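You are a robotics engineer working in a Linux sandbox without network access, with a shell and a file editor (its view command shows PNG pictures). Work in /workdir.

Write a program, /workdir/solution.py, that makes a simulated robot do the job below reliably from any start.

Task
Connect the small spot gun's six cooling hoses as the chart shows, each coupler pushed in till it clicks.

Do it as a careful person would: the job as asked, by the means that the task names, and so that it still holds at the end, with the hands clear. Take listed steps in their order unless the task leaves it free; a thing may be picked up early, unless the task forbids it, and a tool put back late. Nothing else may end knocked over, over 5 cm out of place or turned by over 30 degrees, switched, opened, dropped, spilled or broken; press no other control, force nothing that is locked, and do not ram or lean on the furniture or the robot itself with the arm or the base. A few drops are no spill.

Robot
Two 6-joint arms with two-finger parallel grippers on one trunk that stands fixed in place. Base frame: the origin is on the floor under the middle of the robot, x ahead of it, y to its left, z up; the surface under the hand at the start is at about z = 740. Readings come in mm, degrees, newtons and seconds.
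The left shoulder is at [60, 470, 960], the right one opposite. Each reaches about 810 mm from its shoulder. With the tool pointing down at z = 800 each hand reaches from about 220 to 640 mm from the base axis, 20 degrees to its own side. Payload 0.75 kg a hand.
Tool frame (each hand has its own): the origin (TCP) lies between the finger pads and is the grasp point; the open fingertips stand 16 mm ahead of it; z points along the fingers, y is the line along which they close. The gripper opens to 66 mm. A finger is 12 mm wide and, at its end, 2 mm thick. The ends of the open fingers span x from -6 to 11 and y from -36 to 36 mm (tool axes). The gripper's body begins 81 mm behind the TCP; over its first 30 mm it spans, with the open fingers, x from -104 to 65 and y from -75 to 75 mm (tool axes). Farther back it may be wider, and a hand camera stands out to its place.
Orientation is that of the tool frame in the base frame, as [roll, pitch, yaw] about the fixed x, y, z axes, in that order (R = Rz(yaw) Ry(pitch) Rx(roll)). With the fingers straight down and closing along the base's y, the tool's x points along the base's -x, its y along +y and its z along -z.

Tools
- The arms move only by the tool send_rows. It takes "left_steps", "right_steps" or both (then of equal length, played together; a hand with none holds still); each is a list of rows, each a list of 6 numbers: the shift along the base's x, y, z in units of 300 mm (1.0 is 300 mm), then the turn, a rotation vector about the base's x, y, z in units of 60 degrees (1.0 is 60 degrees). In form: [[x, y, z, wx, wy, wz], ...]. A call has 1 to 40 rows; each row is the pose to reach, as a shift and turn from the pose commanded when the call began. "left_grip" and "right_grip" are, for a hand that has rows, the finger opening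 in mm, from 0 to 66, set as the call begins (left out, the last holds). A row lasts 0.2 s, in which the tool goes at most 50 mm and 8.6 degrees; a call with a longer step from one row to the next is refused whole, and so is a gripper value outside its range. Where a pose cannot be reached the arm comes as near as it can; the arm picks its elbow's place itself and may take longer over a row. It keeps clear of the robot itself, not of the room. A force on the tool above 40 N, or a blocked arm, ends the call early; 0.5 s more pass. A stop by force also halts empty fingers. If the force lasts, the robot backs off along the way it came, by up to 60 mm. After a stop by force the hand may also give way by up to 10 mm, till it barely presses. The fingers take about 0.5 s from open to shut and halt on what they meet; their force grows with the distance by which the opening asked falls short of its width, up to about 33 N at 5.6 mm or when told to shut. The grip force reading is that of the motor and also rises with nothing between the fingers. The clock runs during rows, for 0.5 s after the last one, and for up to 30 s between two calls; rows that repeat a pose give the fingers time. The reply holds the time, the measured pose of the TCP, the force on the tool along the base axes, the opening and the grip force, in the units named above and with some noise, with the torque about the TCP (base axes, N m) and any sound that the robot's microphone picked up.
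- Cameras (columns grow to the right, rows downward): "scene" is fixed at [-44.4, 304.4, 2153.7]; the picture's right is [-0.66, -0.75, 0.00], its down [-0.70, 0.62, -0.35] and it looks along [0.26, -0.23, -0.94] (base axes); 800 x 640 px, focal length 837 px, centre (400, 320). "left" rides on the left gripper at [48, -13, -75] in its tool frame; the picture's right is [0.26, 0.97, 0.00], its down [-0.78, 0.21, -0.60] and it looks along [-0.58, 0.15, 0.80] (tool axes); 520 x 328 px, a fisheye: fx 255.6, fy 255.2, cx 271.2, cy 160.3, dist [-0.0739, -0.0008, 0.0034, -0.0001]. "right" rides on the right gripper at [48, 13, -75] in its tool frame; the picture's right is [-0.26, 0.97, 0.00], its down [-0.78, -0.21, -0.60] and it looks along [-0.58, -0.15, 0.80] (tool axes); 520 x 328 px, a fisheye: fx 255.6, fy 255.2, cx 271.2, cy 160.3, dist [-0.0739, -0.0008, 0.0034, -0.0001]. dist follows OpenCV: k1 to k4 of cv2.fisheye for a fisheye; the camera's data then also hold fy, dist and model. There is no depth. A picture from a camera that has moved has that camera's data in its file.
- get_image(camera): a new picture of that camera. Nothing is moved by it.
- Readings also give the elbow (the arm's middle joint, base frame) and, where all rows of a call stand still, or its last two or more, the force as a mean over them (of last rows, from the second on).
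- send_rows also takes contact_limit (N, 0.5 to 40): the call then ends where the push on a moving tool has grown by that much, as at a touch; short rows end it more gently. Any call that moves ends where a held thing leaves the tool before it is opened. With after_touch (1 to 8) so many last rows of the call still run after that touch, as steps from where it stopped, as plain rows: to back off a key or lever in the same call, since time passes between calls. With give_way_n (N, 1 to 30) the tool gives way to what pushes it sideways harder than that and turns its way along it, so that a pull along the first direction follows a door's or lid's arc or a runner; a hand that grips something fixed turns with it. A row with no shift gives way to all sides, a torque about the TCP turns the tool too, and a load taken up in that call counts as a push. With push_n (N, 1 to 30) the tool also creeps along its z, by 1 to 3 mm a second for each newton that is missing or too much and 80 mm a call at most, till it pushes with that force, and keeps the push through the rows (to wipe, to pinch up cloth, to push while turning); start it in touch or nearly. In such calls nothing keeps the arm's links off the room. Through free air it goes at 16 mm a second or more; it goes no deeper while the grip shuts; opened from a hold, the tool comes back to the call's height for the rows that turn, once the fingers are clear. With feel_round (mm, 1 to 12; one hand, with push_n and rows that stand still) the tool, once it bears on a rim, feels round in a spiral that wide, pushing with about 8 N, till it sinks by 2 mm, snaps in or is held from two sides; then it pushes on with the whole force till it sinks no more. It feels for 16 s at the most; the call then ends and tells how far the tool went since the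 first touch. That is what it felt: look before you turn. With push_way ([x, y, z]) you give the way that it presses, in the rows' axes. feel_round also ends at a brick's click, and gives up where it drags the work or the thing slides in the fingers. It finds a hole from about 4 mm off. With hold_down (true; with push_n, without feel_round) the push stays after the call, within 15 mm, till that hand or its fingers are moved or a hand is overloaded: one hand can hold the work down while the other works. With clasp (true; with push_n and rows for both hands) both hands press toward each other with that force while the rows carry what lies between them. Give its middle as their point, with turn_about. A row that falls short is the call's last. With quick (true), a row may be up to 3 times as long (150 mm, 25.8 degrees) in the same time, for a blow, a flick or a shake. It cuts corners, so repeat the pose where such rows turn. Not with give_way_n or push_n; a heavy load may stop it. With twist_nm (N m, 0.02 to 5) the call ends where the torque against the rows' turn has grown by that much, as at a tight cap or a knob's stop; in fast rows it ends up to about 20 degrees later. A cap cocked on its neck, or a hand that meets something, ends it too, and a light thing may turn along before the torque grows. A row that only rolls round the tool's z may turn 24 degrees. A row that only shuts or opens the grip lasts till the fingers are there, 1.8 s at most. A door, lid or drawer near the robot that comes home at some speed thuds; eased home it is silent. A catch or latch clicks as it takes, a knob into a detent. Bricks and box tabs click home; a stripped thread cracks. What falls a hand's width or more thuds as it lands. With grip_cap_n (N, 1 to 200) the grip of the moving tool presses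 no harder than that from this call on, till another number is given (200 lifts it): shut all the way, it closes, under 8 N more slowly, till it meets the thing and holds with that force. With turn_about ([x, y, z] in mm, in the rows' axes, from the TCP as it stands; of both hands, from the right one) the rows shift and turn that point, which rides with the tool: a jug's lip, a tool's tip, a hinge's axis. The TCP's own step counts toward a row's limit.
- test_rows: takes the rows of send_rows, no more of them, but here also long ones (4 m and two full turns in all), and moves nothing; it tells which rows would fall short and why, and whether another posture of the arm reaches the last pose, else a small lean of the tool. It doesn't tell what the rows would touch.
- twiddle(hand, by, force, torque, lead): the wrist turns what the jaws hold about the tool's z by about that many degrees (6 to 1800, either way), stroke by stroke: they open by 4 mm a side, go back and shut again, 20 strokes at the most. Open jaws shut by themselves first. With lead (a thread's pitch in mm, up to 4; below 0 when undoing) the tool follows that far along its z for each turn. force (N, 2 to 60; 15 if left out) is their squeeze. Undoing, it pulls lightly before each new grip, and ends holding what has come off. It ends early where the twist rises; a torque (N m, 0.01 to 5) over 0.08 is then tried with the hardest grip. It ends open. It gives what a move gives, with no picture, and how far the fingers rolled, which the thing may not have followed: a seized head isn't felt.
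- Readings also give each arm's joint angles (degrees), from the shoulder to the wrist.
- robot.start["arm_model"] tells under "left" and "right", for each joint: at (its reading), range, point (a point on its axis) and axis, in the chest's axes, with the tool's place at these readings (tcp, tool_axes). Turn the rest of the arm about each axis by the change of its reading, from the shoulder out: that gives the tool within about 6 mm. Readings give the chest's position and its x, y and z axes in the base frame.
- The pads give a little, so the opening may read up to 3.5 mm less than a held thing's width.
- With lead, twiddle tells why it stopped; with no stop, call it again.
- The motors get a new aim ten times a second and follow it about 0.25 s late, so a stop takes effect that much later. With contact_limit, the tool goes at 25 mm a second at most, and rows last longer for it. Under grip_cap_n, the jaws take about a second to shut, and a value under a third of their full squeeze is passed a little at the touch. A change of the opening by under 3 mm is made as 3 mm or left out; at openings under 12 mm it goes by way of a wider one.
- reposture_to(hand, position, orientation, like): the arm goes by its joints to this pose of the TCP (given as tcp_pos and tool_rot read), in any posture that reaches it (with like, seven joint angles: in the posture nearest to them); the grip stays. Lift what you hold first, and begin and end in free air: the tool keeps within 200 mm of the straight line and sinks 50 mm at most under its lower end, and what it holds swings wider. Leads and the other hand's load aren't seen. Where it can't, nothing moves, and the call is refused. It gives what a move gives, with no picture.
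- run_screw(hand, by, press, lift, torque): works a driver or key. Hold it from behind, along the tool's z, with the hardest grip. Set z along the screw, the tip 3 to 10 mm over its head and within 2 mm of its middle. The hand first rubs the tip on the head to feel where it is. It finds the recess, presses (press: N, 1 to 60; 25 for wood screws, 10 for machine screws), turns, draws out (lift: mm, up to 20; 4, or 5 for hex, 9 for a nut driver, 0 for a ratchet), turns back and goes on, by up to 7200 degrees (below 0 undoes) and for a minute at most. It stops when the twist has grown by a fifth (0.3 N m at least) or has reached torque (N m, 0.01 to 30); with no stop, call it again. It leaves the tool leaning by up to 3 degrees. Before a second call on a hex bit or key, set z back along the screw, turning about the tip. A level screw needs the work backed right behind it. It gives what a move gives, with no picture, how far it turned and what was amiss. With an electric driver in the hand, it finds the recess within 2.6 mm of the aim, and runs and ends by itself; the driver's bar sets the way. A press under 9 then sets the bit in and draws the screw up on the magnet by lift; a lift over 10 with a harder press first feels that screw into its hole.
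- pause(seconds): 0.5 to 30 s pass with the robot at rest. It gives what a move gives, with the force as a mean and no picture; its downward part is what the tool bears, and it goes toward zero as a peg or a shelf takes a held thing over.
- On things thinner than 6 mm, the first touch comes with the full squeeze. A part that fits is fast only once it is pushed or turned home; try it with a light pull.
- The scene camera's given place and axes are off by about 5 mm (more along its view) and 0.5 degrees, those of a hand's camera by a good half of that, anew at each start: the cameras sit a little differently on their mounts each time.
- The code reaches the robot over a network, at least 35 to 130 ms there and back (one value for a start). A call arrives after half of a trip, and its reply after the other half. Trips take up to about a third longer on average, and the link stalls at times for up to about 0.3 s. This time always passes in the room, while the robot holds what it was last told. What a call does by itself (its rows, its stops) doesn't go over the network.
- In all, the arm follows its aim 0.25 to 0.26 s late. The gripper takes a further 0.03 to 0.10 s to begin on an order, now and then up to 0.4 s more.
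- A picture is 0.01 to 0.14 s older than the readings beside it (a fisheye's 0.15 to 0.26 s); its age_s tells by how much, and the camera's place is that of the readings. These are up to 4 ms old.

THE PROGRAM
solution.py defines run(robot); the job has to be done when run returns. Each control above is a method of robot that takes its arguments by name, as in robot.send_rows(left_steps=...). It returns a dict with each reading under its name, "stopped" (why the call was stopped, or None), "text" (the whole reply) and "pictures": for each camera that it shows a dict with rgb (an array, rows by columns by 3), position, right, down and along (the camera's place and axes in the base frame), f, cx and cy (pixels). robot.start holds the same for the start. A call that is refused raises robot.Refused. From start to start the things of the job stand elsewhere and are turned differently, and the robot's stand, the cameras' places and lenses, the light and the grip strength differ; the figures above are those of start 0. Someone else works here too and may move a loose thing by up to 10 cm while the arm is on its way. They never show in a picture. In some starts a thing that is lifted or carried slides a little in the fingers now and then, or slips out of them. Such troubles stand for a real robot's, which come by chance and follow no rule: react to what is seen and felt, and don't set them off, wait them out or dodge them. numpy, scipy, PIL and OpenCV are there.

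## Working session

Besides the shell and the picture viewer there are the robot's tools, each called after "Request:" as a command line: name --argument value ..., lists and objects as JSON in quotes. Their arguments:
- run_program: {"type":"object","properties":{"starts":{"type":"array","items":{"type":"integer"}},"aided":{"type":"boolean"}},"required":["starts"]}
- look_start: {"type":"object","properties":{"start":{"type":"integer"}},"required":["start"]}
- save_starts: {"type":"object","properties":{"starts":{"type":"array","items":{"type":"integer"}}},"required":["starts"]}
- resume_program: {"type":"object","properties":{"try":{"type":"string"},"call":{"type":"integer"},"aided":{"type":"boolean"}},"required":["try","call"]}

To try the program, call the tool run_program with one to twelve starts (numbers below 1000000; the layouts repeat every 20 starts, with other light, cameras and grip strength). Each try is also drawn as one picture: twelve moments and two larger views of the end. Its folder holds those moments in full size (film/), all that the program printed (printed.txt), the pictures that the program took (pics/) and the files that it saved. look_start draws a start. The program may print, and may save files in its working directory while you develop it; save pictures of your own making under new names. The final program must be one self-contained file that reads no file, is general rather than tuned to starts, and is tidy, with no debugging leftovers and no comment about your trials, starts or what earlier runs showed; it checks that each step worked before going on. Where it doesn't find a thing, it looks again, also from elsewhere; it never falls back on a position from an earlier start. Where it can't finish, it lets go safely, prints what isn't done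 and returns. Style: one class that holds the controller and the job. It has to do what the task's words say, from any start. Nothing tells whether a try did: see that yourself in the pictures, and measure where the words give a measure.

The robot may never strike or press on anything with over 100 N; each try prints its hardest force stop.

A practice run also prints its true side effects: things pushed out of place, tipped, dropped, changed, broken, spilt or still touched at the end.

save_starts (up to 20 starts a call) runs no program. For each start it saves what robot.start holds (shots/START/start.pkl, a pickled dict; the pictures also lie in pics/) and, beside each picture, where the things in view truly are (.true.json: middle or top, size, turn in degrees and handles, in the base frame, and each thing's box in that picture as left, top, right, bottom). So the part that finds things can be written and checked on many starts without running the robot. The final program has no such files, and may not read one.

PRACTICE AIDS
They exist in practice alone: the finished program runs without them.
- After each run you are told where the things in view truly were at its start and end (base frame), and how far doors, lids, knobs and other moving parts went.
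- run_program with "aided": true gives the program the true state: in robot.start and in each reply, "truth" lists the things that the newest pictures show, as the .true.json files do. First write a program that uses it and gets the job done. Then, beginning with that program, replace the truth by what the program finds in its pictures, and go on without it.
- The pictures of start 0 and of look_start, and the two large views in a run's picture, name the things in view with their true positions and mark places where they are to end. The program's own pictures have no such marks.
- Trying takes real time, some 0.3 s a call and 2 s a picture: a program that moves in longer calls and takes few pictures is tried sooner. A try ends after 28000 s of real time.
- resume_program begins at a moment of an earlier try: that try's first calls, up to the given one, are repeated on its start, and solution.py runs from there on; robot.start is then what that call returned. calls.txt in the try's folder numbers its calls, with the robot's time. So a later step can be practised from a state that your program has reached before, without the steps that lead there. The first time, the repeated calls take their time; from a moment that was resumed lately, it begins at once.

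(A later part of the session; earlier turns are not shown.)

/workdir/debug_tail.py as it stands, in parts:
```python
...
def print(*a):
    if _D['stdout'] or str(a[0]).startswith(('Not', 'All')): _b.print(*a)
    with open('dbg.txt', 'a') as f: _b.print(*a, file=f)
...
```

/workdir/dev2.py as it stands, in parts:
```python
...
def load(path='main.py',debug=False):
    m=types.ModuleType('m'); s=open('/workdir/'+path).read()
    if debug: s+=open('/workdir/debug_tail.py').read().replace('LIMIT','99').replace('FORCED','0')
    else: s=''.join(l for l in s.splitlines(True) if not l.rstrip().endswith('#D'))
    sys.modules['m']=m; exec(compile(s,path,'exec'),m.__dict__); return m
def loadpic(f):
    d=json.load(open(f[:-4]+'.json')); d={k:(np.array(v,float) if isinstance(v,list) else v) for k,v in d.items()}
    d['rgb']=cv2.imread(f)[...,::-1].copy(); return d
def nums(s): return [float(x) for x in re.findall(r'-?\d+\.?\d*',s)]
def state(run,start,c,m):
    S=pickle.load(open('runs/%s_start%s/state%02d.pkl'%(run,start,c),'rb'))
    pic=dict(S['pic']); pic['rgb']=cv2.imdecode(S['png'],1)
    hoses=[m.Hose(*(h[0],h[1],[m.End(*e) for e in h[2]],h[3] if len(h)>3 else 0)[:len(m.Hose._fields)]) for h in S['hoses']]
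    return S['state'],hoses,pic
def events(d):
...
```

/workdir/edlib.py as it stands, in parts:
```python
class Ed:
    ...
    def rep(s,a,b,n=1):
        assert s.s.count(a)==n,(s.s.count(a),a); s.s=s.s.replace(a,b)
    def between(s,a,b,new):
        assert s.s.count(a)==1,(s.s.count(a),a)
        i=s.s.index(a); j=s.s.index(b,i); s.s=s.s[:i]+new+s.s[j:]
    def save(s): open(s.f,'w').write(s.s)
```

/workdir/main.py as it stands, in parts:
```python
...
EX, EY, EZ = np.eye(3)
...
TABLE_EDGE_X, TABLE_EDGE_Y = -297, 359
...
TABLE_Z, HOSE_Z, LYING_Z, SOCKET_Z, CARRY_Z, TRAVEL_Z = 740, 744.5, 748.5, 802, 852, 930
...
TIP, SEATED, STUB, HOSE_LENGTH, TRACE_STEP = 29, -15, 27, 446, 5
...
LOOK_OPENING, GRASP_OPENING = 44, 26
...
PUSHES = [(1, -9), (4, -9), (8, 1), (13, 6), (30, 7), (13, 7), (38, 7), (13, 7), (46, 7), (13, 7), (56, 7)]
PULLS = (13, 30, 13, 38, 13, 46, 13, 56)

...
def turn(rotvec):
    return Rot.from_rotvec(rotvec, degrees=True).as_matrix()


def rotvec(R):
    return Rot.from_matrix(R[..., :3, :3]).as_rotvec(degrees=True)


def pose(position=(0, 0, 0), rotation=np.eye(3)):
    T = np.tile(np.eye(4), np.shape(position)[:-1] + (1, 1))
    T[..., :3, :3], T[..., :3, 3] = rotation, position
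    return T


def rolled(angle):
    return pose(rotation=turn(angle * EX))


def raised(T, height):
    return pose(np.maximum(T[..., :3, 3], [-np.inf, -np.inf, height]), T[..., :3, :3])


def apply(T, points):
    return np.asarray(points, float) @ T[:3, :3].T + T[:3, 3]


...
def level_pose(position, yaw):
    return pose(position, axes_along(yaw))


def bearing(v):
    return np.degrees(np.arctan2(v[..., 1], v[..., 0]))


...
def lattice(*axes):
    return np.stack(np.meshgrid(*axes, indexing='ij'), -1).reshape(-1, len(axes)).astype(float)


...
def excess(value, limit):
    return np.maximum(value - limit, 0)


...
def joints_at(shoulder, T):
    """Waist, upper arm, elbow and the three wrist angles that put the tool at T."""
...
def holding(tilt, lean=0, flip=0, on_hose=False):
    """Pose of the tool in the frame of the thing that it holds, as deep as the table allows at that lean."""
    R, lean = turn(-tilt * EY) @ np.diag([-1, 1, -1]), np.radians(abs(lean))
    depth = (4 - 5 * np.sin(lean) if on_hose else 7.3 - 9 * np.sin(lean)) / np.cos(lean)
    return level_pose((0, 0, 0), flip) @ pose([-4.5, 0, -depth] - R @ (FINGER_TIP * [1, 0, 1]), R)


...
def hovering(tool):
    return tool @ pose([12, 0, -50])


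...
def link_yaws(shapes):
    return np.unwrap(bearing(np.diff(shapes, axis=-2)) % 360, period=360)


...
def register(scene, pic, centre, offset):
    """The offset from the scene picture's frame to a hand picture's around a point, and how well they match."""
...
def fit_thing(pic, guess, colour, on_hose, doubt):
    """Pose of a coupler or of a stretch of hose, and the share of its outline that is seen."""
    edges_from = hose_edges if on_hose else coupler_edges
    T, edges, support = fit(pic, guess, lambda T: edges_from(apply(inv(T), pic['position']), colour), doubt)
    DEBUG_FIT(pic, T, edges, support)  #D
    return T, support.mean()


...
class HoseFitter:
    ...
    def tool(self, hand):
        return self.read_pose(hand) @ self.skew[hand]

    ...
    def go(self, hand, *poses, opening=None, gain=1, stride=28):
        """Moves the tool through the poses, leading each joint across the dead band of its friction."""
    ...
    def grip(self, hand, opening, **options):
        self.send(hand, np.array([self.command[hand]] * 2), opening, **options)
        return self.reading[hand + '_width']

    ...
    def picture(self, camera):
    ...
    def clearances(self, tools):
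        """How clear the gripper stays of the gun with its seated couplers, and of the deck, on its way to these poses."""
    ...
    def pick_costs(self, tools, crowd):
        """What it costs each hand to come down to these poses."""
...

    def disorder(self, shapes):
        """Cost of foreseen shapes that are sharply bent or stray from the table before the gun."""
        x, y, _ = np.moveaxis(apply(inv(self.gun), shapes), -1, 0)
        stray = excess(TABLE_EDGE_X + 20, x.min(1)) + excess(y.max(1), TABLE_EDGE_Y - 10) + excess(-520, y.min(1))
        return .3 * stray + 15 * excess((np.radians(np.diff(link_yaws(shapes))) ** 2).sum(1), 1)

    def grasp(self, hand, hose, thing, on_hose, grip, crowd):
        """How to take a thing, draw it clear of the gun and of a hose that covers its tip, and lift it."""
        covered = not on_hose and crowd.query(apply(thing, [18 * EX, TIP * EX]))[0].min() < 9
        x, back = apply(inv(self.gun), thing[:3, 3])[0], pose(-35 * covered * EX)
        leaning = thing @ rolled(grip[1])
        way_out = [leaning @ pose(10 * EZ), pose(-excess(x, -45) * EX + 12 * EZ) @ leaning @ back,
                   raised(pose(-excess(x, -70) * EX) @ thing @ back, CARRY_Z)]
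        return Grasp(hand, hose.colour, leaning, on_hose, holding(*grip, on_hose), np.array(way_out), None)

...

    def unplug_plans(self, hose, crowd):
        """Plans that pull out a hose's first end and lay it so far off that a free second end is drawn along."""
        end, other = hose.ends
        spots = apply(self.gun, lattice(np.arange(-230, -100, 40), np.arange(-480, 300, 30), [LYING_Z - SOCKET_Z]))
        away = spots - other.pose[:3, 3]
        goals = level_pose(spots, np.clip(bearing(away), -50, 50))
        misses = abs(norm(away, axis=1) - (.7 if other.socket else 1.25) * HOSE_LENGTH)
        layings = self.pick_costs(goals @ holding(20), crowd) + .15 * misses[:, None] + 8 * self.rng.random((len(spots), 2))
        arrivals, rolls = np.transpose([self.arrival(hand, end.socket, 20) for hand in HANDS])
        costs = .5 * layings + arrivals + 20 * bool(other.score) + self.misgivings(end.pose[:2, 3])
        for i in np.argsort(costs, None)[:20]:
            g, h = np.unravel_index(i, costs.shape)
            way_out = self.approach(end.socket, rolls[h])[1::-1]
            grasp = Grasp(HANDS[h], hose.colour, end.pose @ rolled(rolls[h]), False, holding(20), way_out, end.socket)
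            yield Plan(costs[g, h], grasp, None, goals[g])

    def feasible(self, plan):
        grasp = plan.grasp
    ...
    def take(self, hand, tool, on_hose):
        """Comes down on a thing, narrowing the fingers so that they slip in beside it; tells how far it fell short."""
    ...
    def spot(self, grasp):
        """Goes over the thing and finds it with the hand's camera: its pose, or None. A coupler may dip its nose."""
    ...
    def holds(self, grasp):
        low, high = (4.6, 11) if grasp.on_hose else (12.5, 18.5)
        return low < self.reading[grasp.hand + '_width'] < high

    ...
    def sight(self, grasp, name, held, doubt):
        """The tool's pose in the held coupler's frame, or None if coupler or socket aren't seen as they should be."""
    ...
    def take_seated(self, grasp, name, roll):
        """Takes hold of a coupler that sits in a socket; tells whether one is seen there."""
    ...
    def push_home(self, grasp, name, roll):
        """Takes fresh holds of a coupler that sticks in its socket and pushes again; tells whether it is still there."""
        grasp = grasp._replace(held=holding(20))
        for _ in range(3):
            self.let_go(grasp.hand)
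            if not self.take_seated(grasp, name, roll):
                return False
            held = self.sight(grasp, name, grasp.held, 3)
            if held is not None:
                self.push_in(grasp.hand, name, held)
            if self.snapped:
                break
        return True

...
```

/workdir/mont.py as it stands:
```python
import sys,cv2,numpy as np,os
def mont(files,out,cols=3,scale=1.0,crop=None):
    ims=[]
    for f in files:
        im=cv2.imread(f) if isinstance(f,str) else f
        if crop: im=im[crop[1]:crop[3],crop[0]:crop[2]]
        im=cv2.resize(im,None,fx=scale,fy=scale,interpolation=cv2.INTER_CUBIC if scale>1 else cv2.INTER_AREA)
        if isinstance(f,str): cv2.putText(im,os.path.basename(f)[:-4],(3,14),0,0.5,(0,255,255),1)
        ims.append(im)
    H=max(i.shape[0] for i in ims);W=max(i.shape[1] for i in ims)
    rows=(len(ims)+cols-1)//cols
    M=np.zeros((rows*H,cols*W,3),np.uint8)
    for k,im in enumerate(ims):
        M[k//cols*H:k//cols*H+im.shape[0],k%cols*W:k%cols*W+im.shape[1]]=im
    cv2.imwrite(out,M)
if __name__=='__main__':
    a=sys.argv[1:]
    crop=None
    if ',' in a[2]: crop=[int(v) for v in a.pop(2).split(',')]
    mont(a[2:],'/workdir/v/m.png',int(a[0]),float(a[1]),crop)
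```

```bash
cd /workdir && cat > t34.py <<'EOF'
# offline: hover / near pictures of hose grips, tight and wide fits
from dev2 import *
from mont import mont
m=load(); np.set_printoptions(precision=1,suppress=True,linewidth=200)
from scipy.spatial.transform import Rotation as Rot
def cases(run):
    for d in sorted(glob.glob('runs/%s_start*'%run)):
        s=d.split('start')[-1]; log=pickle.load(open(d+'/log.pkl','rb'))['log']; T=open(d+'/dbg.txt').read()
        C={int(c.split()[0]):c for c in T.split('\n== ')[1:]}
        ev=events(d)
        for i,(f,c,h,l) in enumerate(ev):
            if ' hose ' not in h or not l.startswith('  hover'): continue
            if (run,s)==('023','19') and c>28 or (run,s)==('022','5') and c>9: continue
            hand='left' if ' left ' in h else 'right'; colour='red' if ' red ' in h else 'blue'
            st,H,scene=state(run,s,c,m)
            def fixed(f):
                pic=loadpic(f); R=[r for k,hh,_,_,r in log if k==c and hh==hand]
                if not R: return None
                P=[m.pose(r[hand+'_tcp_pos'],Rot.from_euler('xyz',r[hand+'_tool_rot'],degrees=True).as_matrix()) for r in R]
                read=min(P,key=lambda T:np.linalg.norm(m.apply(T,[48,-13 if hand=='left' else 13,-75])-pic['position']))
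                skew=m.pose(rotation=m.turn(m.rotvec(st['gun_skew'][hand])*m.EZ))
                fix=read@skew@m.pose(st['camera_shift'][hand])@np.linalg.inv(read)
                pic.update({a:fix[:3,:3]@pic[a] for a in ('right','down','along')}); pic['position']=m.apply(fix,pic['position']); return pic
            x,y,yaw=nums(h.split(colour)[1])[:3]; lean=float(h.split('lean')[1].split()[0])
            pic=fixed(f)
            if pic is None: continue
            near=fixed(ev[i+1][0]) if i+1<len(ev) and ev[i+1][3].startswith('  near') and ev[i+1][1]==c else None
            thing=m.level_pose([x,y,m.HOSE_Z],yaw)@m.rolled(lean)
            yield dict(name='%s/%s/%d'%(run,s,c),pic=pic,near=near,thing=thing,offset=np.array(nums(l)[:3]),colour=colour,bad='FAILED' in C[c],w=re.findall(r'width (\S+)',C[c])[:1],share=nums(l)[-1])
if __name__=='__main__':
    A=[c for run in ('022','023') for c in cases(run)]
    pickle.dump(A,open('hosecases.pkl','wb')); print(len(A))
EOF
python3 t34.py
cat > t35.py <<'EOF'
from dev2 import *
from mont import mont
m=load(); np.set_printoptions(precision=1,suppress=True,linewidth=200)
A=pickle.load(open('hosecases.pkl','rb')); inv=np.linalg.inv
for a in A:
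    pic=a['pic']; T=a['thing']; c=T[:3,3]+a['offset']; axes=T[:3,:3]
    t0,s0=m.fit_thing(pic,m.pose(c,axes),a['colour'],True,[.1,3,3,.01,1,8])
    up=(pic['position']-c); up=up/up[2]
    t1,s1=m.fit_thing(pic,m.pose(c+25*m.EZ,axes),a['colour'],True,[.1,5,15,.01,8,8])
    n=''
    if a['near'] is not None:
        t2,s2=m.fit_thing(a['near'],t1,a['colour'],True,[.1,2,4,.01,4,4]); n=((t2[:3,3]-c),round(float(s2),2))
    print(a['name'],'FAIL' if a['bad'] else '    ',a['w'],a['share'],'|',(t0[:3,3]-c),round(float(s0),2),'|',(t1[:3,3]-c),m.rotvec(inv(T)@t1)[1:],round(float(s1),2),n)
EOF
python3 t35.py
```

```text
94
022/0/2      ['6.7'] 0.5 | [ 0.2  0.2 -1.9] 1.0 | [ 0.4  0.5 -3.7] [ 0.5 -1.2] 1.0 (array([ 0.7,  0.7, -3.2]), 1.0)
022/0/9      ['4.0'] 0.97 | [ 1.2 -1.4  1.1] 0.39 | [-2.7  3.1 20.5] [ 0.5 -1.4] 0.94 (array([-1. ,  1. , 22.2]), 0.94)
022/0/14      ['6.9'] 0.97 | [0.8 0.8 0.6] 1.0 | [0.6 0.5 3.5] [ 0.6 -4.2] 1.0 (array([-0.4, -0.3,  1.8]), 0.97)
022/1/4 FAIL [] 0.47 | [-1.4 -1.2  0.1] 0.44 | [ 3.9  3.2 47.8] [0.8 4.6] 0.92 (array([ 4.7,  3.8, 51.6]), 0.86)
022/1/5 FAIL [] 0.5 | [-11.8  -2.9   0.7] 1.0 | [-3.3 -0.9 41. ] [ 0.2 -1.9] 0.22 (array([-5.4, -1.3, 29.4]), 0.68)
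022/1/6 FAIL [] 0.0 | [-0.  0.  0.] 0.0 | [ 3.6  2.8 49. ] [-2.3  6.3] 0.92 
022/1/7 FAIL [] 0.44 | [-1.1 -2.4 -0.5] 0.5 | [-0.1 -0.2 50.2] [ 3.1 11.2] 0.53 (array([ 0. , -0.6, 54.1]), 0.51)
022/1/8 FAIL [] 0.0 | [-0. -0.  0.] 0.0 | [-0.  -0.2 25. ] [-0. -0.] 0.0 
022/1/9 FAIL [] 0.17 | [0.6 0.2 0.1] 0.4 | [-1.8 -0.7 51.1] [-0.5 13.4] 0.79 
022/1/10 FAIL [] 0.08 | [-7.9  1.7  2. ] 0.06 | [-12.4   2.6  28.5] [0.1 5.2] 0.3 
022/1/21      ['5.4'] 0.97 | [-0.   0.   0.5] 0.56 | [-0.5  0.3 15.4] [0.2 3.2] 0.97 (array([-2.9,  1.7, 15.6]), 0.92)
022/10/4      ['6.4'] 0.86 | [-3.5 -0.1  0.4] 0.39 | [-2.  -0.  19.7] [ 0.7 -4.2] 0.89 (array([-1.5, -0.1, 20. ]), 0.83)
022/10/14      ['6.2'] 0.58 | [-0.6  0.2 -0.5] 0.89 | [-0.6  0.2  3.1] [ 0.2 -0.6] 0.75 (array([-0.9,  0.4,  1.5]), 0.83)
022/11/4      ['6.7'] 0.53 | [-0.6  0.1 -1.3] 1.0 | [-0.4  0.1 -2.4] [ 0.6 -3. ] 1.0 (array([-1.2,  0.3, -1.2]), 1.0)
022/11/6      ['6.1'] 1.0 | [-0.5  0.2  2.2] 1.0 | [-1.4  0.6  7.8] [-0.5 -0.9] 1.0 (array([-2. ,  0.9,  8.2]), 1.0)
022/11/10      ['6.3'] 0.5 | [-2.   0.5 -0.7] 0.42 | [ -1.7   0.5 -12.9] [-0.3 -0.5] 0.94 (array([ -1. ,   0.2, -12.3]), 0.94)
022/2/1      ['6.3'] 0.5 | [ 0.9  0.  -1.2] 0.83 | [  8.4  -0.  -10. ] [-0.  -0.7] 1.0 (array([ 8.8, -0. , -9.1]), 1.0)
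022/2/13      ['6.3'] 0.5 | [ 0.7 -0.  -1.6] 1.0 | [13.  -0.7 56.7] [3.4 8.6] 0.89 (array([11.9, -0.1, 49.4]), 0.81)
022/2/14      ['6.3'] 0.92 | [ 0.1 -0.1 -0.2] 1.0 | [ 0.  -0.   1.8] [-0.9  1.2] 1.0 (array([-0. ,  0. ,  1.3]), 1.0)
022/3/11      ['6.5'] 0.75 | [ 0.3  0.  -0.4] 1.0 | [0.3 0.1 0.1] [-0.3  6.4] 1.0 (array([1.6, 0.4, 0.1]), 0.94)
022/4/10 FAIL [] 0.42 | [-0.1 -0.  -1.9] 1.0 | [-0.2 -0.  -5.5] [-0.3  1.2] 1.0 (array([-1.8, -0.1, -6.4]), 1.0)
022/4/11 FAIL [] 0.36 | [ 1.   0.  -0.7] 0.56 | [ -0.1  -0.  -12.6] [-0.9 -4.7] 1.0 (array([ -3.5,   0.2, -13.4]), 0.97)
022/4/12      ['6.6'] 0.39 | [ 0.3  0.  -2.6] 1.0 | [ 1.1  0.1 -8.2] [-0.5 -0.7] 1.0 (array([ 1.4,  0.1, -7.1]), 1.0)
022/4/15      ['5.7'] 0.97 | [-0.6  0.1  0.2] 1.0 | [-0.7  0.1  1.7] [ 1.  -0.9] 1.0 (array([-1.1,  0.1,  5.2]), 1.0)
022/4/22      ['6.9'] 0.47 | [ 0.5 -0.  -1.4] 0.86 | [ 0.5 -0.  -3.3] [ 0.4 -3.3] 0.92 (array([-2.1,  0.2, -4. ]), 0.97)
022/5/5 FAIL [] 0.5 | [-0.4  0.7  0.2] 0.5 | [  5.3 -10.   46. ] [-0.3 -4.2] 0.97 (array([ 4.7, -8.5, 48.9]), 0.94)
022/5/6      ['5.6'] 0.5 | [ 1.1 -0.6  0.2] 0.5 | [-1.7  0.9 31. ] [ 1.4 -5.3] 0.99 (array([-1.7,  0.9, 32.3]), 0.94)
022/5/7 FAIL [] 0.42 | [ 2.1 -0.8  0.1] 0.33 | [ 3.8 -1.5 29.9] [ 1.  -6.8] 0.67 (array([ 3.1, -1.1, 31.6]), 0.67)
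022/5/8      ['6.6'] 0.5 | [10.6  5.4  5.8] 0.25 | [-2.4 -1.2 33.8] [-1.5 -6. ] 0.97 (array([-2.7, -1.4, 35.4]), 0.92)
022/5/9      ['3.5'] 0.69 | [-0.1 -0.   0.1] 0.36 | [ 0.5  0.  24.8] [-0.9 -5.5] 1.0 (array([ 2.3, -0. , 25.4]), 1.0)
022/6/10      ['6.9'] 0.39 | [-1.1  0.  -2.8] 0.97 | [-0.7  0.  -8.3] [ 0.1 -2.2] 1.0 (array([-1.1,  0.1, -6.8]), 1.0)
022/6/14      ['6.6'] 0.5 | [-0.   0.  -1.8] 1.0 | [ 0.3 -0.1 -3.4] [ 1.5 -4.2] 1.0 (array([ 0.5, -0.2, -1.8]), 1.0)
022/7/4      ['6.2'] 0.44 | [ 1.3 -0.2 -1.8] 1.0 | [ 1.8 -0.3 -4.8] [-0.2 -1. ] 1.0 (array([ 2. , -0.3, -5.1]), 1.0)
022/7/9      ['5.9'] 1.0 | [-1.1  0.4  0.6] 0.86 | [-1.7  0.6  4.8] [ 1.2 -2.5] 0.97 (array([-1.5,  0.5,  6.7]), 0.89)
022/7/14      ['6.7'] 0.42 | [ 0.   0.  -2.1] 0.86 | [ 0.4 -0.  -7.6] [-0.2 -2.8] 0.97 (array([ 1.2, -0.1, -7.8]), 0.94)
022/7/16      ['9.5'] 0.5 | [ 1.9 -0.1 -2.4] 1.0 | [-9.3  0.5  3.2] [-0.1 -4.8] 1.0 (array([-8.8,  0.4,  1.4]), 0.94)
022/8/2      ['6.8'] 0.47 | [ 0.3  0.2 -1.8] 1.0 | [ 0.4  0.3 -4.2] [0.  2.6] 1.0 (array([ 0.6,  0.5, -4.6]), 1.0)
022/8/8 FAIL ['6.1'] 0.5 | [-0.3 -0.1 -0.1] 0.5 | [-16.5  -6.   49.1] [ 1.6 -1.3] 0.86 (array([-16. ,  -5.9,  47.8]), 0.81)
022/8/11 FAIL [] 0.15 | [0. 0. 0.] 0.0 | [ 2.9 -0.5 34.9] [3.8 7.5] 0.94 
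022/8/12 FAIL ['11.8'] 0.5 | [ 4.6 -2.5  3.4] 0.5 | [-9.6  5.1 29.7] [1.1 0.6] 0.67 (array([-6.5,  3.5, 32.4]), 0.16)
022/8/13      ['6.1'] 0.5 | [0.9 0.1 0.6] 0.51 | [-28.9  -2.   51.4] [1.  0.7] 0.83 (array([-26. ,  -1.8,  51.3]), 0.69)
022/8/16      ['5.3'] 0.97 | [-0.3 -0.   1.7] 0.92 | [1.2 0.  7.6] [-0.6  5. ] 1.0 (array([ 4.8,  0.4, 10.4]), 0.83)
022/8/20 FAIL ['12.9'] 0.5 | [ 2.2 -1.2  1.8] 0.5 | [-4.8  2.6 12.4] [-4.6 -3. ] 0.92 (array([-2.8,  1.5, 12. ]), 0.89)
022/8/25      ['5.3'] 0.97 | [ 0.1 -0.1  2.5] 1.0 | [ 1.1 -1.   8.1] [-1.9 -6.1] 0.97 (array([ 1.1, -0.9,  9.6]), 0.92)
023/10/3      ['6.4'] 0.86 | [-1.2  0.5  1.3] 0.81 | [-2.   0.8  9.1] [-0.6 -3.9] 0.97 (array([-0.8,  0.2,  8.5]), 0.86)
023/10/6      ['6.2'] 1.0 | [ 1.3 -1.3 -0.3] 1.0 | [ 1.2 -1.2  0.6] [-0.8  1.4] 1.0 (array([ 0.8, -0.8,  1.5]), 1.0)
023/10/7 FAIL [] 0.92 | [ 1.  -1.9  2.1] 0.94 | [ 1.3 -2.4  9.8] [ 0.7 -5.9] 1.0 (array([ 1.3, -2.4,  9.8]), 0.0)
023/10/13      ['6.0'] 0.83 | [-0.5 -0.   0.5] 0.83 | [-2.  -0.   9.9] [-0.4  3.6] 0.72 (array([-4.4, -0.2,  9.6]), 0.78)
023/10/15      ['6.2'] 1.0 | [-0.3 -0.6  0.7] 1.0 | [-0.7 -1.4  3.9] [-0.1 -0.5] 1.0 (array([0.5, 1. , 4.4]), 0.97)
023/10/19      ['6.6'] 0.56 | [ 0.3 -0.  -0.8] 0.53 | [-0.5  0.  -9.4] [-0.1 -0.5] 0.92 (array([ -1.1,   0. , -10.6]), 0.86)
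023/12/3      ['6.1'] 0.97 | [ 0.5 -0.2 -1.2] 0.94 | [ 0.6 -0.2 -3. ] [-0.2  1.5] 1.0 (array([ 1. , -0.3, -4.5]), 1.0)
023/12/9      ['7.0'] 1.0 | [-0.2  0.1 -1.2] 1.0 | [ 0.3 -0.1 -2.1] [-0.9 -4.1] 1.0 (array([-0.8,  0.4, -1.7]), 1.0)
023/13/3 FAIL ['4.6'] 0.5 | [-0.5 -0.1 -0. ] 0.5 | [ 0.2  0.  18. ] [ 0.4 -3.4] 0.94 (array([-0.8, -0.1, 18.3]), 0.92)
023/13/4      ['6.1'] 1.0 | [0.2 0.  2. ] 1.0 | [-0.6 -0.   9.1] [0.2 0.4] 1.0 (array([-0.5, -0. ,  8.8]), 1.0)
023/13/8      ['6.8'] 1.0 | [ 0.5 -0.2  2. ] 1.0 | [-0.2  0.1  5. ] [-0.4  0.5] 1.0 (array([-0.6,  0.2,  5.2]), 1.0)
023/13/11      ['6.8'] 1.0 | [ 0.9  0.8 -1.3] 0.97 | [ 1.   1.  -2.3] [ 1.  -5.3] 1.0 (array([ 1.7,  1.5, -1.1]), 1.0)
023/14/11      ['6.2'] 1.0 | [ 0. -0.  0.] 0.0 | [ 0. -0. 25.] [-0. -0.] 0.0 (array([ 0., -0., 25.]), 0.0)
023/14/15      ['6.2'] 0.5 | [0. 0. 0.] 0.0 | [-0. -0. 25.] [-0. -0.] 0.0 (array([-0., -0., 25.]), 0.0)
023/14/22 FAIL [] 0.81 | [0. 0. 0.] 0.0 | [ 0.  0. 25.] [-0. -0.] 0.0 (array([ 0.,  0., 25.]), 0.0)
023/14/23 FAIL ['4.2'] 0.5 | [0. 0. 0.] 0.0 | [ 0. -0. 25.] [0. 0.] 0.0 (array([-0.3,  0.1, 36.3]), 1.0)
023/14/24 FAIL ['2.2'] 0.5 | [0. 0. 0.] 0.0 | [ 3.7 -1.1 43.3] [ 5.3 -4.7] 0.92 (array([ 3.7, -1.1, 43.3]), 0.0)
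023/14/26      ['6.0'] 0.97 | [-0.  0.  0.] 0.0 | [-0.  0. 25.] [0. 0.] 0.0 (array([-0.,  0., 25.]), 0.0)
023/14/30      ['6.0'] 0.97 | [0. 0. 0.] 0.0 | [ 0.  0. 25.] [ 0. -0.] 0.0 (array([-7.3, -0.9, 33.6]), 0.06)
023/14/31      ['6.8'] 0.5 | [ 0. -0.  0.] 0.0 | [ 0. -0. 25.] [ 0. -0.] 0.0 (array([ 0., -0., 25.]), 0.0)
023/14/32      ['6.2'] 0.44 | [0. 0. 0.] 0.0 | [ 0.  0. 25.] [-0. -0.] 0.0 (array([ 0.,  0., 25.]), 0.0)
023/14/33      ['6.6'] 0.58 | [0. 0. 0.] 0.0 | [ 0.  0. 25.] [0. 0.] 0.0 (array([ 0.,  0., 25.]), 0.0)
023/14/34 FAIL ['4.2'] 0.64 | [-0.   0.   0.1] 0.0 | [-1.8  0.9 32.2] [6.6 6. ] 0.58 (array([-1.8,  0.9, 32.2]), 0.0)
023/14/35      ['6.4'] 0.58 | [0. 0. 0.] 0.0 | [-0.3  0.2 26.4] [0.1 0.3] 0.05 (array([-0.3,  0.2, 26.4]), 0.0)
023/14/39      ['6.8'] 0.89 | [-0.  0.  0.] 0.0 | [-0.  0. 25.] [ 0. -0.] 0.0 (array([-0.,  0., 25.]), 0.0)
023/14/41      ['6.0'] 0.94 | [0. 0. 0.] 0.0 | [ 0.1  0.  24.6] [ 9.7 22.6] 0.44 (array([ 0. , -0.1, 25.1]), 0.03)
023/14/42      ['5.8'] 0.64 | [ 0. -0.  0.] 0.0 | [ 0.  0. 25.] [-0. -0.] 0.0 (array([-2.1, -0.7, 33. ]), 0.08)
023/14/43      ['6.2'] 0.61 | [ 2.7  1.1 -2.1] 0.5 | [ 0. -0. 25.] [-0.  0.] 0.0 (array([4.1, 1.7, 9.6]), 0.42)
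023/14/46 FAIL ['0.4'] 0.5 | [0. 0. 0.] 0.0 | [ 0.  0. 25.] [0. 0.] 0.0 (array([ 0.,  0., 25.]), 0.0)
023/14/49 FAIL ['0.4'] 0.5 | [0. 0. 0.] 0.0 | [ 0.  0. 25.] [0. 0.] 0.0 (array([ 0.,  0., 25.]), 0.0)
023/14/50      ['6.0'] 0.66 | [0. 0. 0.] 0.0 | [ 0.  0. 25.] [ 0. -0.] 0.0 (array([ 0.,  0., 25.]), 0.0)
023/15/3      ['6.2'] 1.0 | [-0.1  0.  -1. ] 1.0 | [-0.1  0.  -1. ] [0.6 4.4] 1.0 (array([ 2.4, -0.9, -1.8]), 1.0)
023/15/10      ['6.2'] 0.97 | [0.6 0.1 3.2] 0.94 | [1.1 0.3 9.9] [-0.3  1.6] 1.0 (array([0.3, 0.1, 9.4]), 1.0)
023/15/11      ['6.8'] 1.0 | [ 0.4  0.3 -1.4] 1.0 | [ 0.4  0.3 -1.7] [ 0.5 -2. ] 1.0 (array([ 1.2,  0.8, -0.9]), 1.0)
023/15/20 FAIL ['3.5'] 0.39 | [ 0.3 -0.9  0.2] 0.39 | [-0.2  0.8 18.7] [1.9 4.1] 1.0 (array([-1.1,  2.9, 21. ]), 0.92)
023/17/2      ['5.9'] 0.64 | [-1.7 -1.3 -0.1] 0.69 | [-1.4 -1.1  2. ] [-0.5  4.5] 0.53 (array([-1.9, -1.5,  0.4]), 0.53)
023/17/11      ['5.9'] 1.0 | [-1.5  0.4  0.9] 1.0 | [-2.6  0.6  3.9] [0.9 0.1] 1.0 (array([-2.1,  0.6,  2.8]), 1.0)
023/17/14 FAIL ['2.3'] 0.5 | [-0.8 -0.4 -0.3] 0.5 | [-7.5 -3.5 25.4] [ 2.1 -0.1] 1.0 (array([-8.8, -4. , 28.3]), 1.0)
023/17/16 FAIL [] 0.23 | [-3.2  1.6 -0. ] 0.19 | [ 7.  -3.4 19.2] [-0.9  8.2] 0.33 
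023/17/17      ['5.6'] 0.47 | [-0.8 -0.2  0.5] 0.39 | [-5.7 -1.6 66.1] [-0.9  1.2] 0.5 (array([-6. , -1.7, 67.2]), 0.5)
023/18/10 FAIL ['4.6'] 0.86 | [0.6 0.2 1.3] 0.61 | [ 2.3  0.6 15.9] [0.8 0.2] 1.0 (array([ 3.3,  0.9, 17.7]), 1.0)
023/18/11      ['6.1'] 0.58 | [ 1.6 -0.4 -0.6] 0.53 | [ 2.6 -0.7 -9.8] [-0.9 -5.2] 1.0 (array([  3.6,  -1.1, -10.1]), 0.92)
023/19/7 FAIL ['12.2'] 0.84 | [-7.6  1.1 -3.4] 0.85 | [-25.3   3.5  59.8] [4.2 5. ] 0.61 (array([-24.9,   3.2,  56.4]), 0.67)
023/19/13      ['6.2'] 1.0 | [-2.5  0.  -1.7] 1.0 | [-2.6  0.  -2.5] [0.5 1.8] 1.0 (array([-0.7,  0.1, -2.3]), 1.0)
023/19/22      ['6.0'] 0.42 | [0.2 1.  0. ] 0.5 | [ 1.   5.8 12.3] [ 5.6 -9.2] 1.0 (array([ 2.6, 10.3, 12.3]), 0.86)
023/19/24      ['6.2'] 1.0 | [-0.3  0.1 -0.8] 1.0 | [-0.2  0.  -1.3] [-1.7 -7.2] 1.0 (array([-0.3,  0.1, -1.5]), 0.89)
023/19/25      ['5.5'] 0.47 | [0.6 1.1 1.7] 0.47 | [ -6.  -11.6  10.5] [ 9.3 15.1] 0.83 (array([ -7. , -12.8,  12.9]), 0.68)
023/19/26 FAIL [] 0.0 | [0. 0. 0.] 0.0 | [ 0.  0. 25.] [0. 0.] 0.0 
023/19/27 FAIL ['0.5'] 0.5 | [-0.   1.5  0.6] 0.5 | [  0.2 -12.1  34.7] [1.8 4. ] 1.0 (array([  0.3, -14. ,  37.1]), 1.0)
023/5/13      ['6.6'] 1.0 | [-0.5 -0.  -0.3] 1.0 | [-1.1 -0.1  2.3] [-0.2  0.5] 0.97 (array([-0.9, -0.1,  0.8]), 0.94)
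```

```bash
cd /workdir && python3 - <<'EOF'
from edlib import Ed
e=Ed('main.py')
# raised hoses
e.between('''    def spot(self, grasp):''','''    def holds(self, grasp):''','''    def spot(self, grasp):
        """Goes over the thing and finds it with the hand's camera: its pose, or None.

        What isn't seen lying flat is sought higher up: a hose may arch, and a coupler may stand on its nose.
        """
        hand, centre, axes = grasp.hand, grasp.thing[:3, 3], grasp.thing[:3, :3]
        self.skew[hand] = pose(rotation=turn(rotvec(self.gun_skew[hand]) * EZ))
        hover = hovering(pose(self.offset[hand]) @ grasp.thing @ grasp.held)
        if not self.go(hand, raised(hover, TRAVEL_Z), hover, opening=LOOK_OPENING):
            return None
        pic = self.picture(hand)
        offset, match = register(self.scene, pic, centre, self.offset[hand])
        doubt = [.1, 3, 3, .01, 1, 8] if grasp.on_hose else [4, 3, 5, .01, 3, 5]
        thing, share = fit_thing(pic, pose(centre + offset, axes), grasp.colour, grasp.on_hose, doubt)
        if share < .7:
            lift, dip, doubt = (25, 0, [.1, 5, 15, .01, 8, 8]) if grasp.on_hose else (7, 22, [5, 4, 5, .01, 7, 7])
            guess = pose(centre + offset + lift * EZ, turn(dip * np.cross(EZ, axes[:, 0])) @ axes)
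            high, high_share = fit_thing(pic, guess, grasp.colour, grasp.on_hose, doubt)
            if high_share > share + .2 * grasp.on_hose and high[2, 3] > (centre + offset)[2]:
                thing, share = high, high_share
        clear = np.min(self.clearances(np.array([pose(centre, thing[:3, :3]) @ grasp.held]))) > -5
        print('  hover: reg', offset, round(match, 2), 'fit', thing[:3, 3] - centre, rotvec(inv(grasp.thing) @ thing), 'clear' if clear else 'TIGHT', round(share, 2))  #D
        return thing if match > .45 and share > .35 and clear else None

    def pick(self, grasp, firmly):
        """Takes hold of a lying thing and lifts it; tells whether it is held."""
        hand, on_hose, thing = grasp.hand, grasp.on_hose, self.spot(grasp)
        if thing is None:
            return False
        self.go(hand, thing @ grasp.held @ pose(-20 * EZ), opening=GRASP_OPENING, stride=15)
        doubt = [.1, 2, 3, .01, 1, 4] if on_hose else [2, 2, 3, .01, 2, 3]
        thing, share = fit_thing(self.picture(hand), thing, grasp.colour, on_hose, doubt)
        print('  near: fit', (thing - grasp.thing)[:3, 3], rotvec(inv(grasp.thing) @ thing), round(share, 2))  #D
        if share < .35:
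            return False
        surprise = (thing - grasp.thing)[:3, 3] - self.offset[hand]
        self.offset[hand] = self.offset[hand] + surprise / 2 * (surprise[2] < 10)
        deeper = np.clip(surprise[2] - 8, 0, 5) * on_hose
        if self.take(hand, thing @ grasp.held @ pose(deeper * EZ), on_hose) > 4 and firmly:
            return False
        self.grip(hand, 0, grip_cap_n=15 if on_hose else 200)
        print('  width', self.reading[hand + '_width'], self.reading[hand + '_finger_force'])  #D
        if self.holds(grasp):
            shift = pose((self.tool(hand) - grasp.thing @ grasp.held)[:3, 3])
            self.go(hand, *shift @ grasp.way_out @ grasp.held, stride=15)
        return self.holds(grasp)

''')
e.save()
EOF
sed -n 1,40p edlib.py; grep -n "def holds" main.py
python3 - <<'EOF'
import re,glob,numpy as np
from dev2 import nums
# z surprise at near fits for couplers
Z=[]
for d in sorted(glob.glob('/workdir/runs/02[23]_start*')):
    T=open(d+'/dbg.txt').read()
    for c in T.split('\n== ')[1:]:
        h=c.split('\n')[0]; L=c.split('\n')
        hov=[nums(l) for l in L if l.startswith('  hover')]; near=[nums(l) for l in L if l.startswith('  near')]
        if hov and near and ' end ' in h and near[0][-1]>.6: Z.append((near[0][2]-hov[0][2],d[-11:],h.split()[0]))
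z=np.array([a[0] for a in Z]); print(len(z),np.percentile(z,[0,1,5,25,50,75,95,99,100])); print(sorted(Z)[-12:])
EOF
```

```text
class Ed:
    def __init__(s,f): s.f=f; s.s=open(f).read()
    def rep(s,a,b,n=1):
        assert s.s.count(a)==n,(s.s.count(a),a); s.s=s.s.replace(a,b)
    def between(s,a,b,new):
        assert s.s.count(a)==1,(s.s.count(a),a)
        i=s.s.index(a); j=s.s.index(b,i); s.s=s.s[:i]+new+s.s[j:]
    def save(s): open(s.f,'w').write(s.s)
1170:    def holds(self, grasp):
333 [-11.1   -10.3    -6.7    -3.3    -1.1     0.8     5.88    9.036  15.1  ]
[(6.7, '023_start19', '23'), (7.8999999999999995, '022_start10', '13'), (8.0, '023_start13', '16'), (8.4, '023_start15', '18'), (8.5, '022_start10', '11'), (8.6, '022_start10', '5'), (8.8, '022_start11', '7'), (8.9, '023_start13', '5'), (9.1, '022_start11', '15'), (9.399999999999999, '022_start10', '15'), (11.4, '023_start10', '24'), (15.100000000000001, '023_start10', '30')]
```

```bash
cd /workdir && python3 mont.py 3 0.62 runs/023_start15/top19.jpg runs/023_start15/top20.jpg runs/023_start15/top21.jpg runs/023_start19/top21.jpg runs/023_start19/top22.jpg runs/023_start19/top23.jpg runs/023_start16/top13.jpg runs/023_start16/top14.jpg runs/023_start16/top16.jpg runs/023_start13/top19.jpg runs/023_start13/top20.jpg runs/023_start13/top22.jpg
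```

```text
(no output)
```

View /workdir/v/m.png

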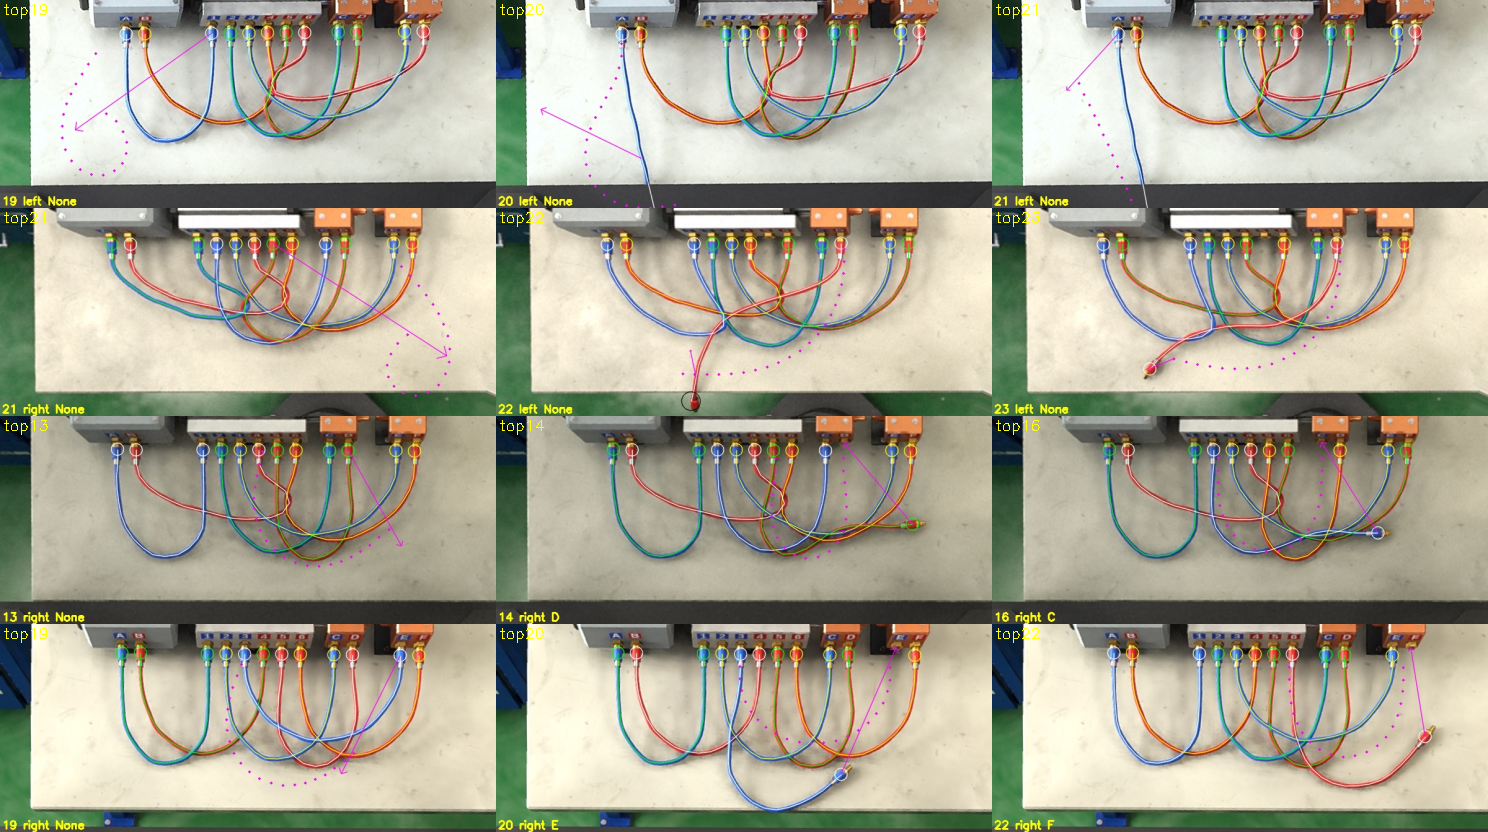

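```bash
cd /workdir && python3 - <<'EOF'
from edlib import Ed
e=Ed('main.py')
e.between('''    def disorder(self, shapes):''','''    def grasp(self, hand''','''    def overhang(self, shapes):
        """How far these shapes stray from the safe part of the table before the gun."""
        x, y, _ = np.moveaxis(apply(inv(self.gun), shapes), -1, 0)
        return excess(TABLE_EDGE_X + 20, x.min(-1)) + excess(y.max(-1), TABLE_EDGE_Y - 10) + excess(-520, y.min(-1))

    def disorder(self, shapes):
        """Cost of foreseen shapes that overhang or are sharply bent."""
        return .3 * self.overhang(shapes) + 15 * excess((np.radians(np.diff(link_yaws(shapes))) ** 2).sum(1), 1)

''')
e.between('''    def unplug_plans(self, hose, crowd):''','''        arrivals, rolls = np.transpose''','''    def unplug_plans(self, hose, crowd):
        """Plans that pull out a hose's first end and lay it down, unless the hose would then slide off the table.

        It is laid so far off that a free second end is drawn along, or to its own side of a seated one, where it
        won't spring away.
        """
        end, other = hose.ends
        if not other.socket and self.overhang(hose.shape) > 8:
            return
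        spots = apply(self.gun, lattice(np.arange(-230, -100, 40), np.arange(-480, 301, 30), [LYING_Z - SOCKET_Z]))
        away, side = (spots - other.pose[:3, 3])[:, :2], np.sign((end.pose - other.pose)[1, 3])
        if other.socket:
            goals, misses = level_pose(spots, 70 * side), 2 * norm(away - (-125, 295 * side), axis=1)
        else:
            goals, misses = level_pose(spots, bearing(away).clip(-50, 50)), abs(norm(away, axis=1) - 1.25 * HOSE_LENGTH)
        layings = self.pick_costs(goals @ holding(20), crowd) + .15 * misses[:, None] + 8 * self.rng.random((len(spots), 2))
''')
e.rep('''        if not self.take_seated(grasp, name, roll):
            return False
        held = self.sight(grasp, name, grasp.held, 3)
        if held is None:
            return False
        sag, start''','''        if not (self.take_seated(grasp, name, roll) and self.holds(grasp)):
            return False
        held = grasp.held
        sag, start''')
e.rep('PULLS = (13, 30, 13, 38, 13, 46, 13, 56)','PULLS = (13, 19, 26, 13, 33, 13, 40, 13, 48, 13, 56)')
e.save()
EOF
python3 - <<'EOF'
import sys; sys.path.insert(0,'/workdir')
from dev2 import *
m=load(); np.set_printoptions(precision=1,suppress=True)
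sh=np.array([60,470,960.])
for x in (140,180,220):
  for y in (150,220):
    for tilt in (-20,-10,0):
        T=m.pose([x,y,1050],m.turn(-tilt*m.EY)@np.diag([-1,1,-1])); print(x,y,tilt,m.joints_at(sh,T),m.apply(T,[48,-13,-75]))
EOF
```

```text
140 150 -20 [-65.1  79.9  84.3 -18.1  94.1 -65.1] [ 120.5  137.  1136.9]
140 150 -10 [-70.3  82.4  85.5  -9.4  90.3 -70. ] [ 105.8  137.  1132.2]
140 150 0 [-76.   84.3  87.1   0.   87.2 -76. ] [  92.  137. 1125.]
140 220 -20 [-59.3  91.5  96.8 -17.2  95.  -59.3] [ 120.5  207.  1136.9]
140 220 -10 [-65.3  94.6  98.   -9.1  90.8 -65.1] [ 105.8  207.  1132.2]
140 220 0 [-72.3  97.   99.6   0.   87.4 -72.3] [  92.  207. 1125.]
180 150 -20 [-59.5  76.4  80.1 -17.3  96.5 -59.9] [ 160.5  137.  1136.9]
180 150 -10 [-64.2  79.5  82.1  -9.   91.7 -64.1] [ 145.8  137.  1132.2]
180 150 0 [-69.4  82.1  84.6   0.   87.5 -69.4] [ 132.  137. 1125.]
180 220 -20 [-53.   87.3  92.6 -16.   96.8 -53.2] [ 160.5  207.  1136.9]
180 220 -10 [-58.2  91.   94.6  -8.5  91.7 -58.1] [ 145.8  207.  1132.2]
180 220 0 [-64.4  94.2  97.1   0.   87.1 -64.4] [ 132.  207. 1125.]
220 150 -20 [-54.5  72.2  74.8 -16.4  99.  -55.4] [ 200.5  137.  1136.9]
220 150 -10 [-58.7  75.9  77.7  -8.5  93.4 -58.8] [ 185.8  137.  1132.2]
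220 150 0 [-63.4  79.1  81.1   0.   88.  -63.4] [ 172.  137. 1125.]
220 220 -20 [-47.6  82.5  87.4 -14.8  98.6 -48.1] [ 200.5  207.  1136.9]
220 220 -10 [-52.1  86.7  90.3  -7.9  92.6 -52. ] [ 185.8  207.  1132.2]
220 220 0 [-57.4  90.5  93.6   0.   87.  -57.4] [ 172.  207. 1125.]
```

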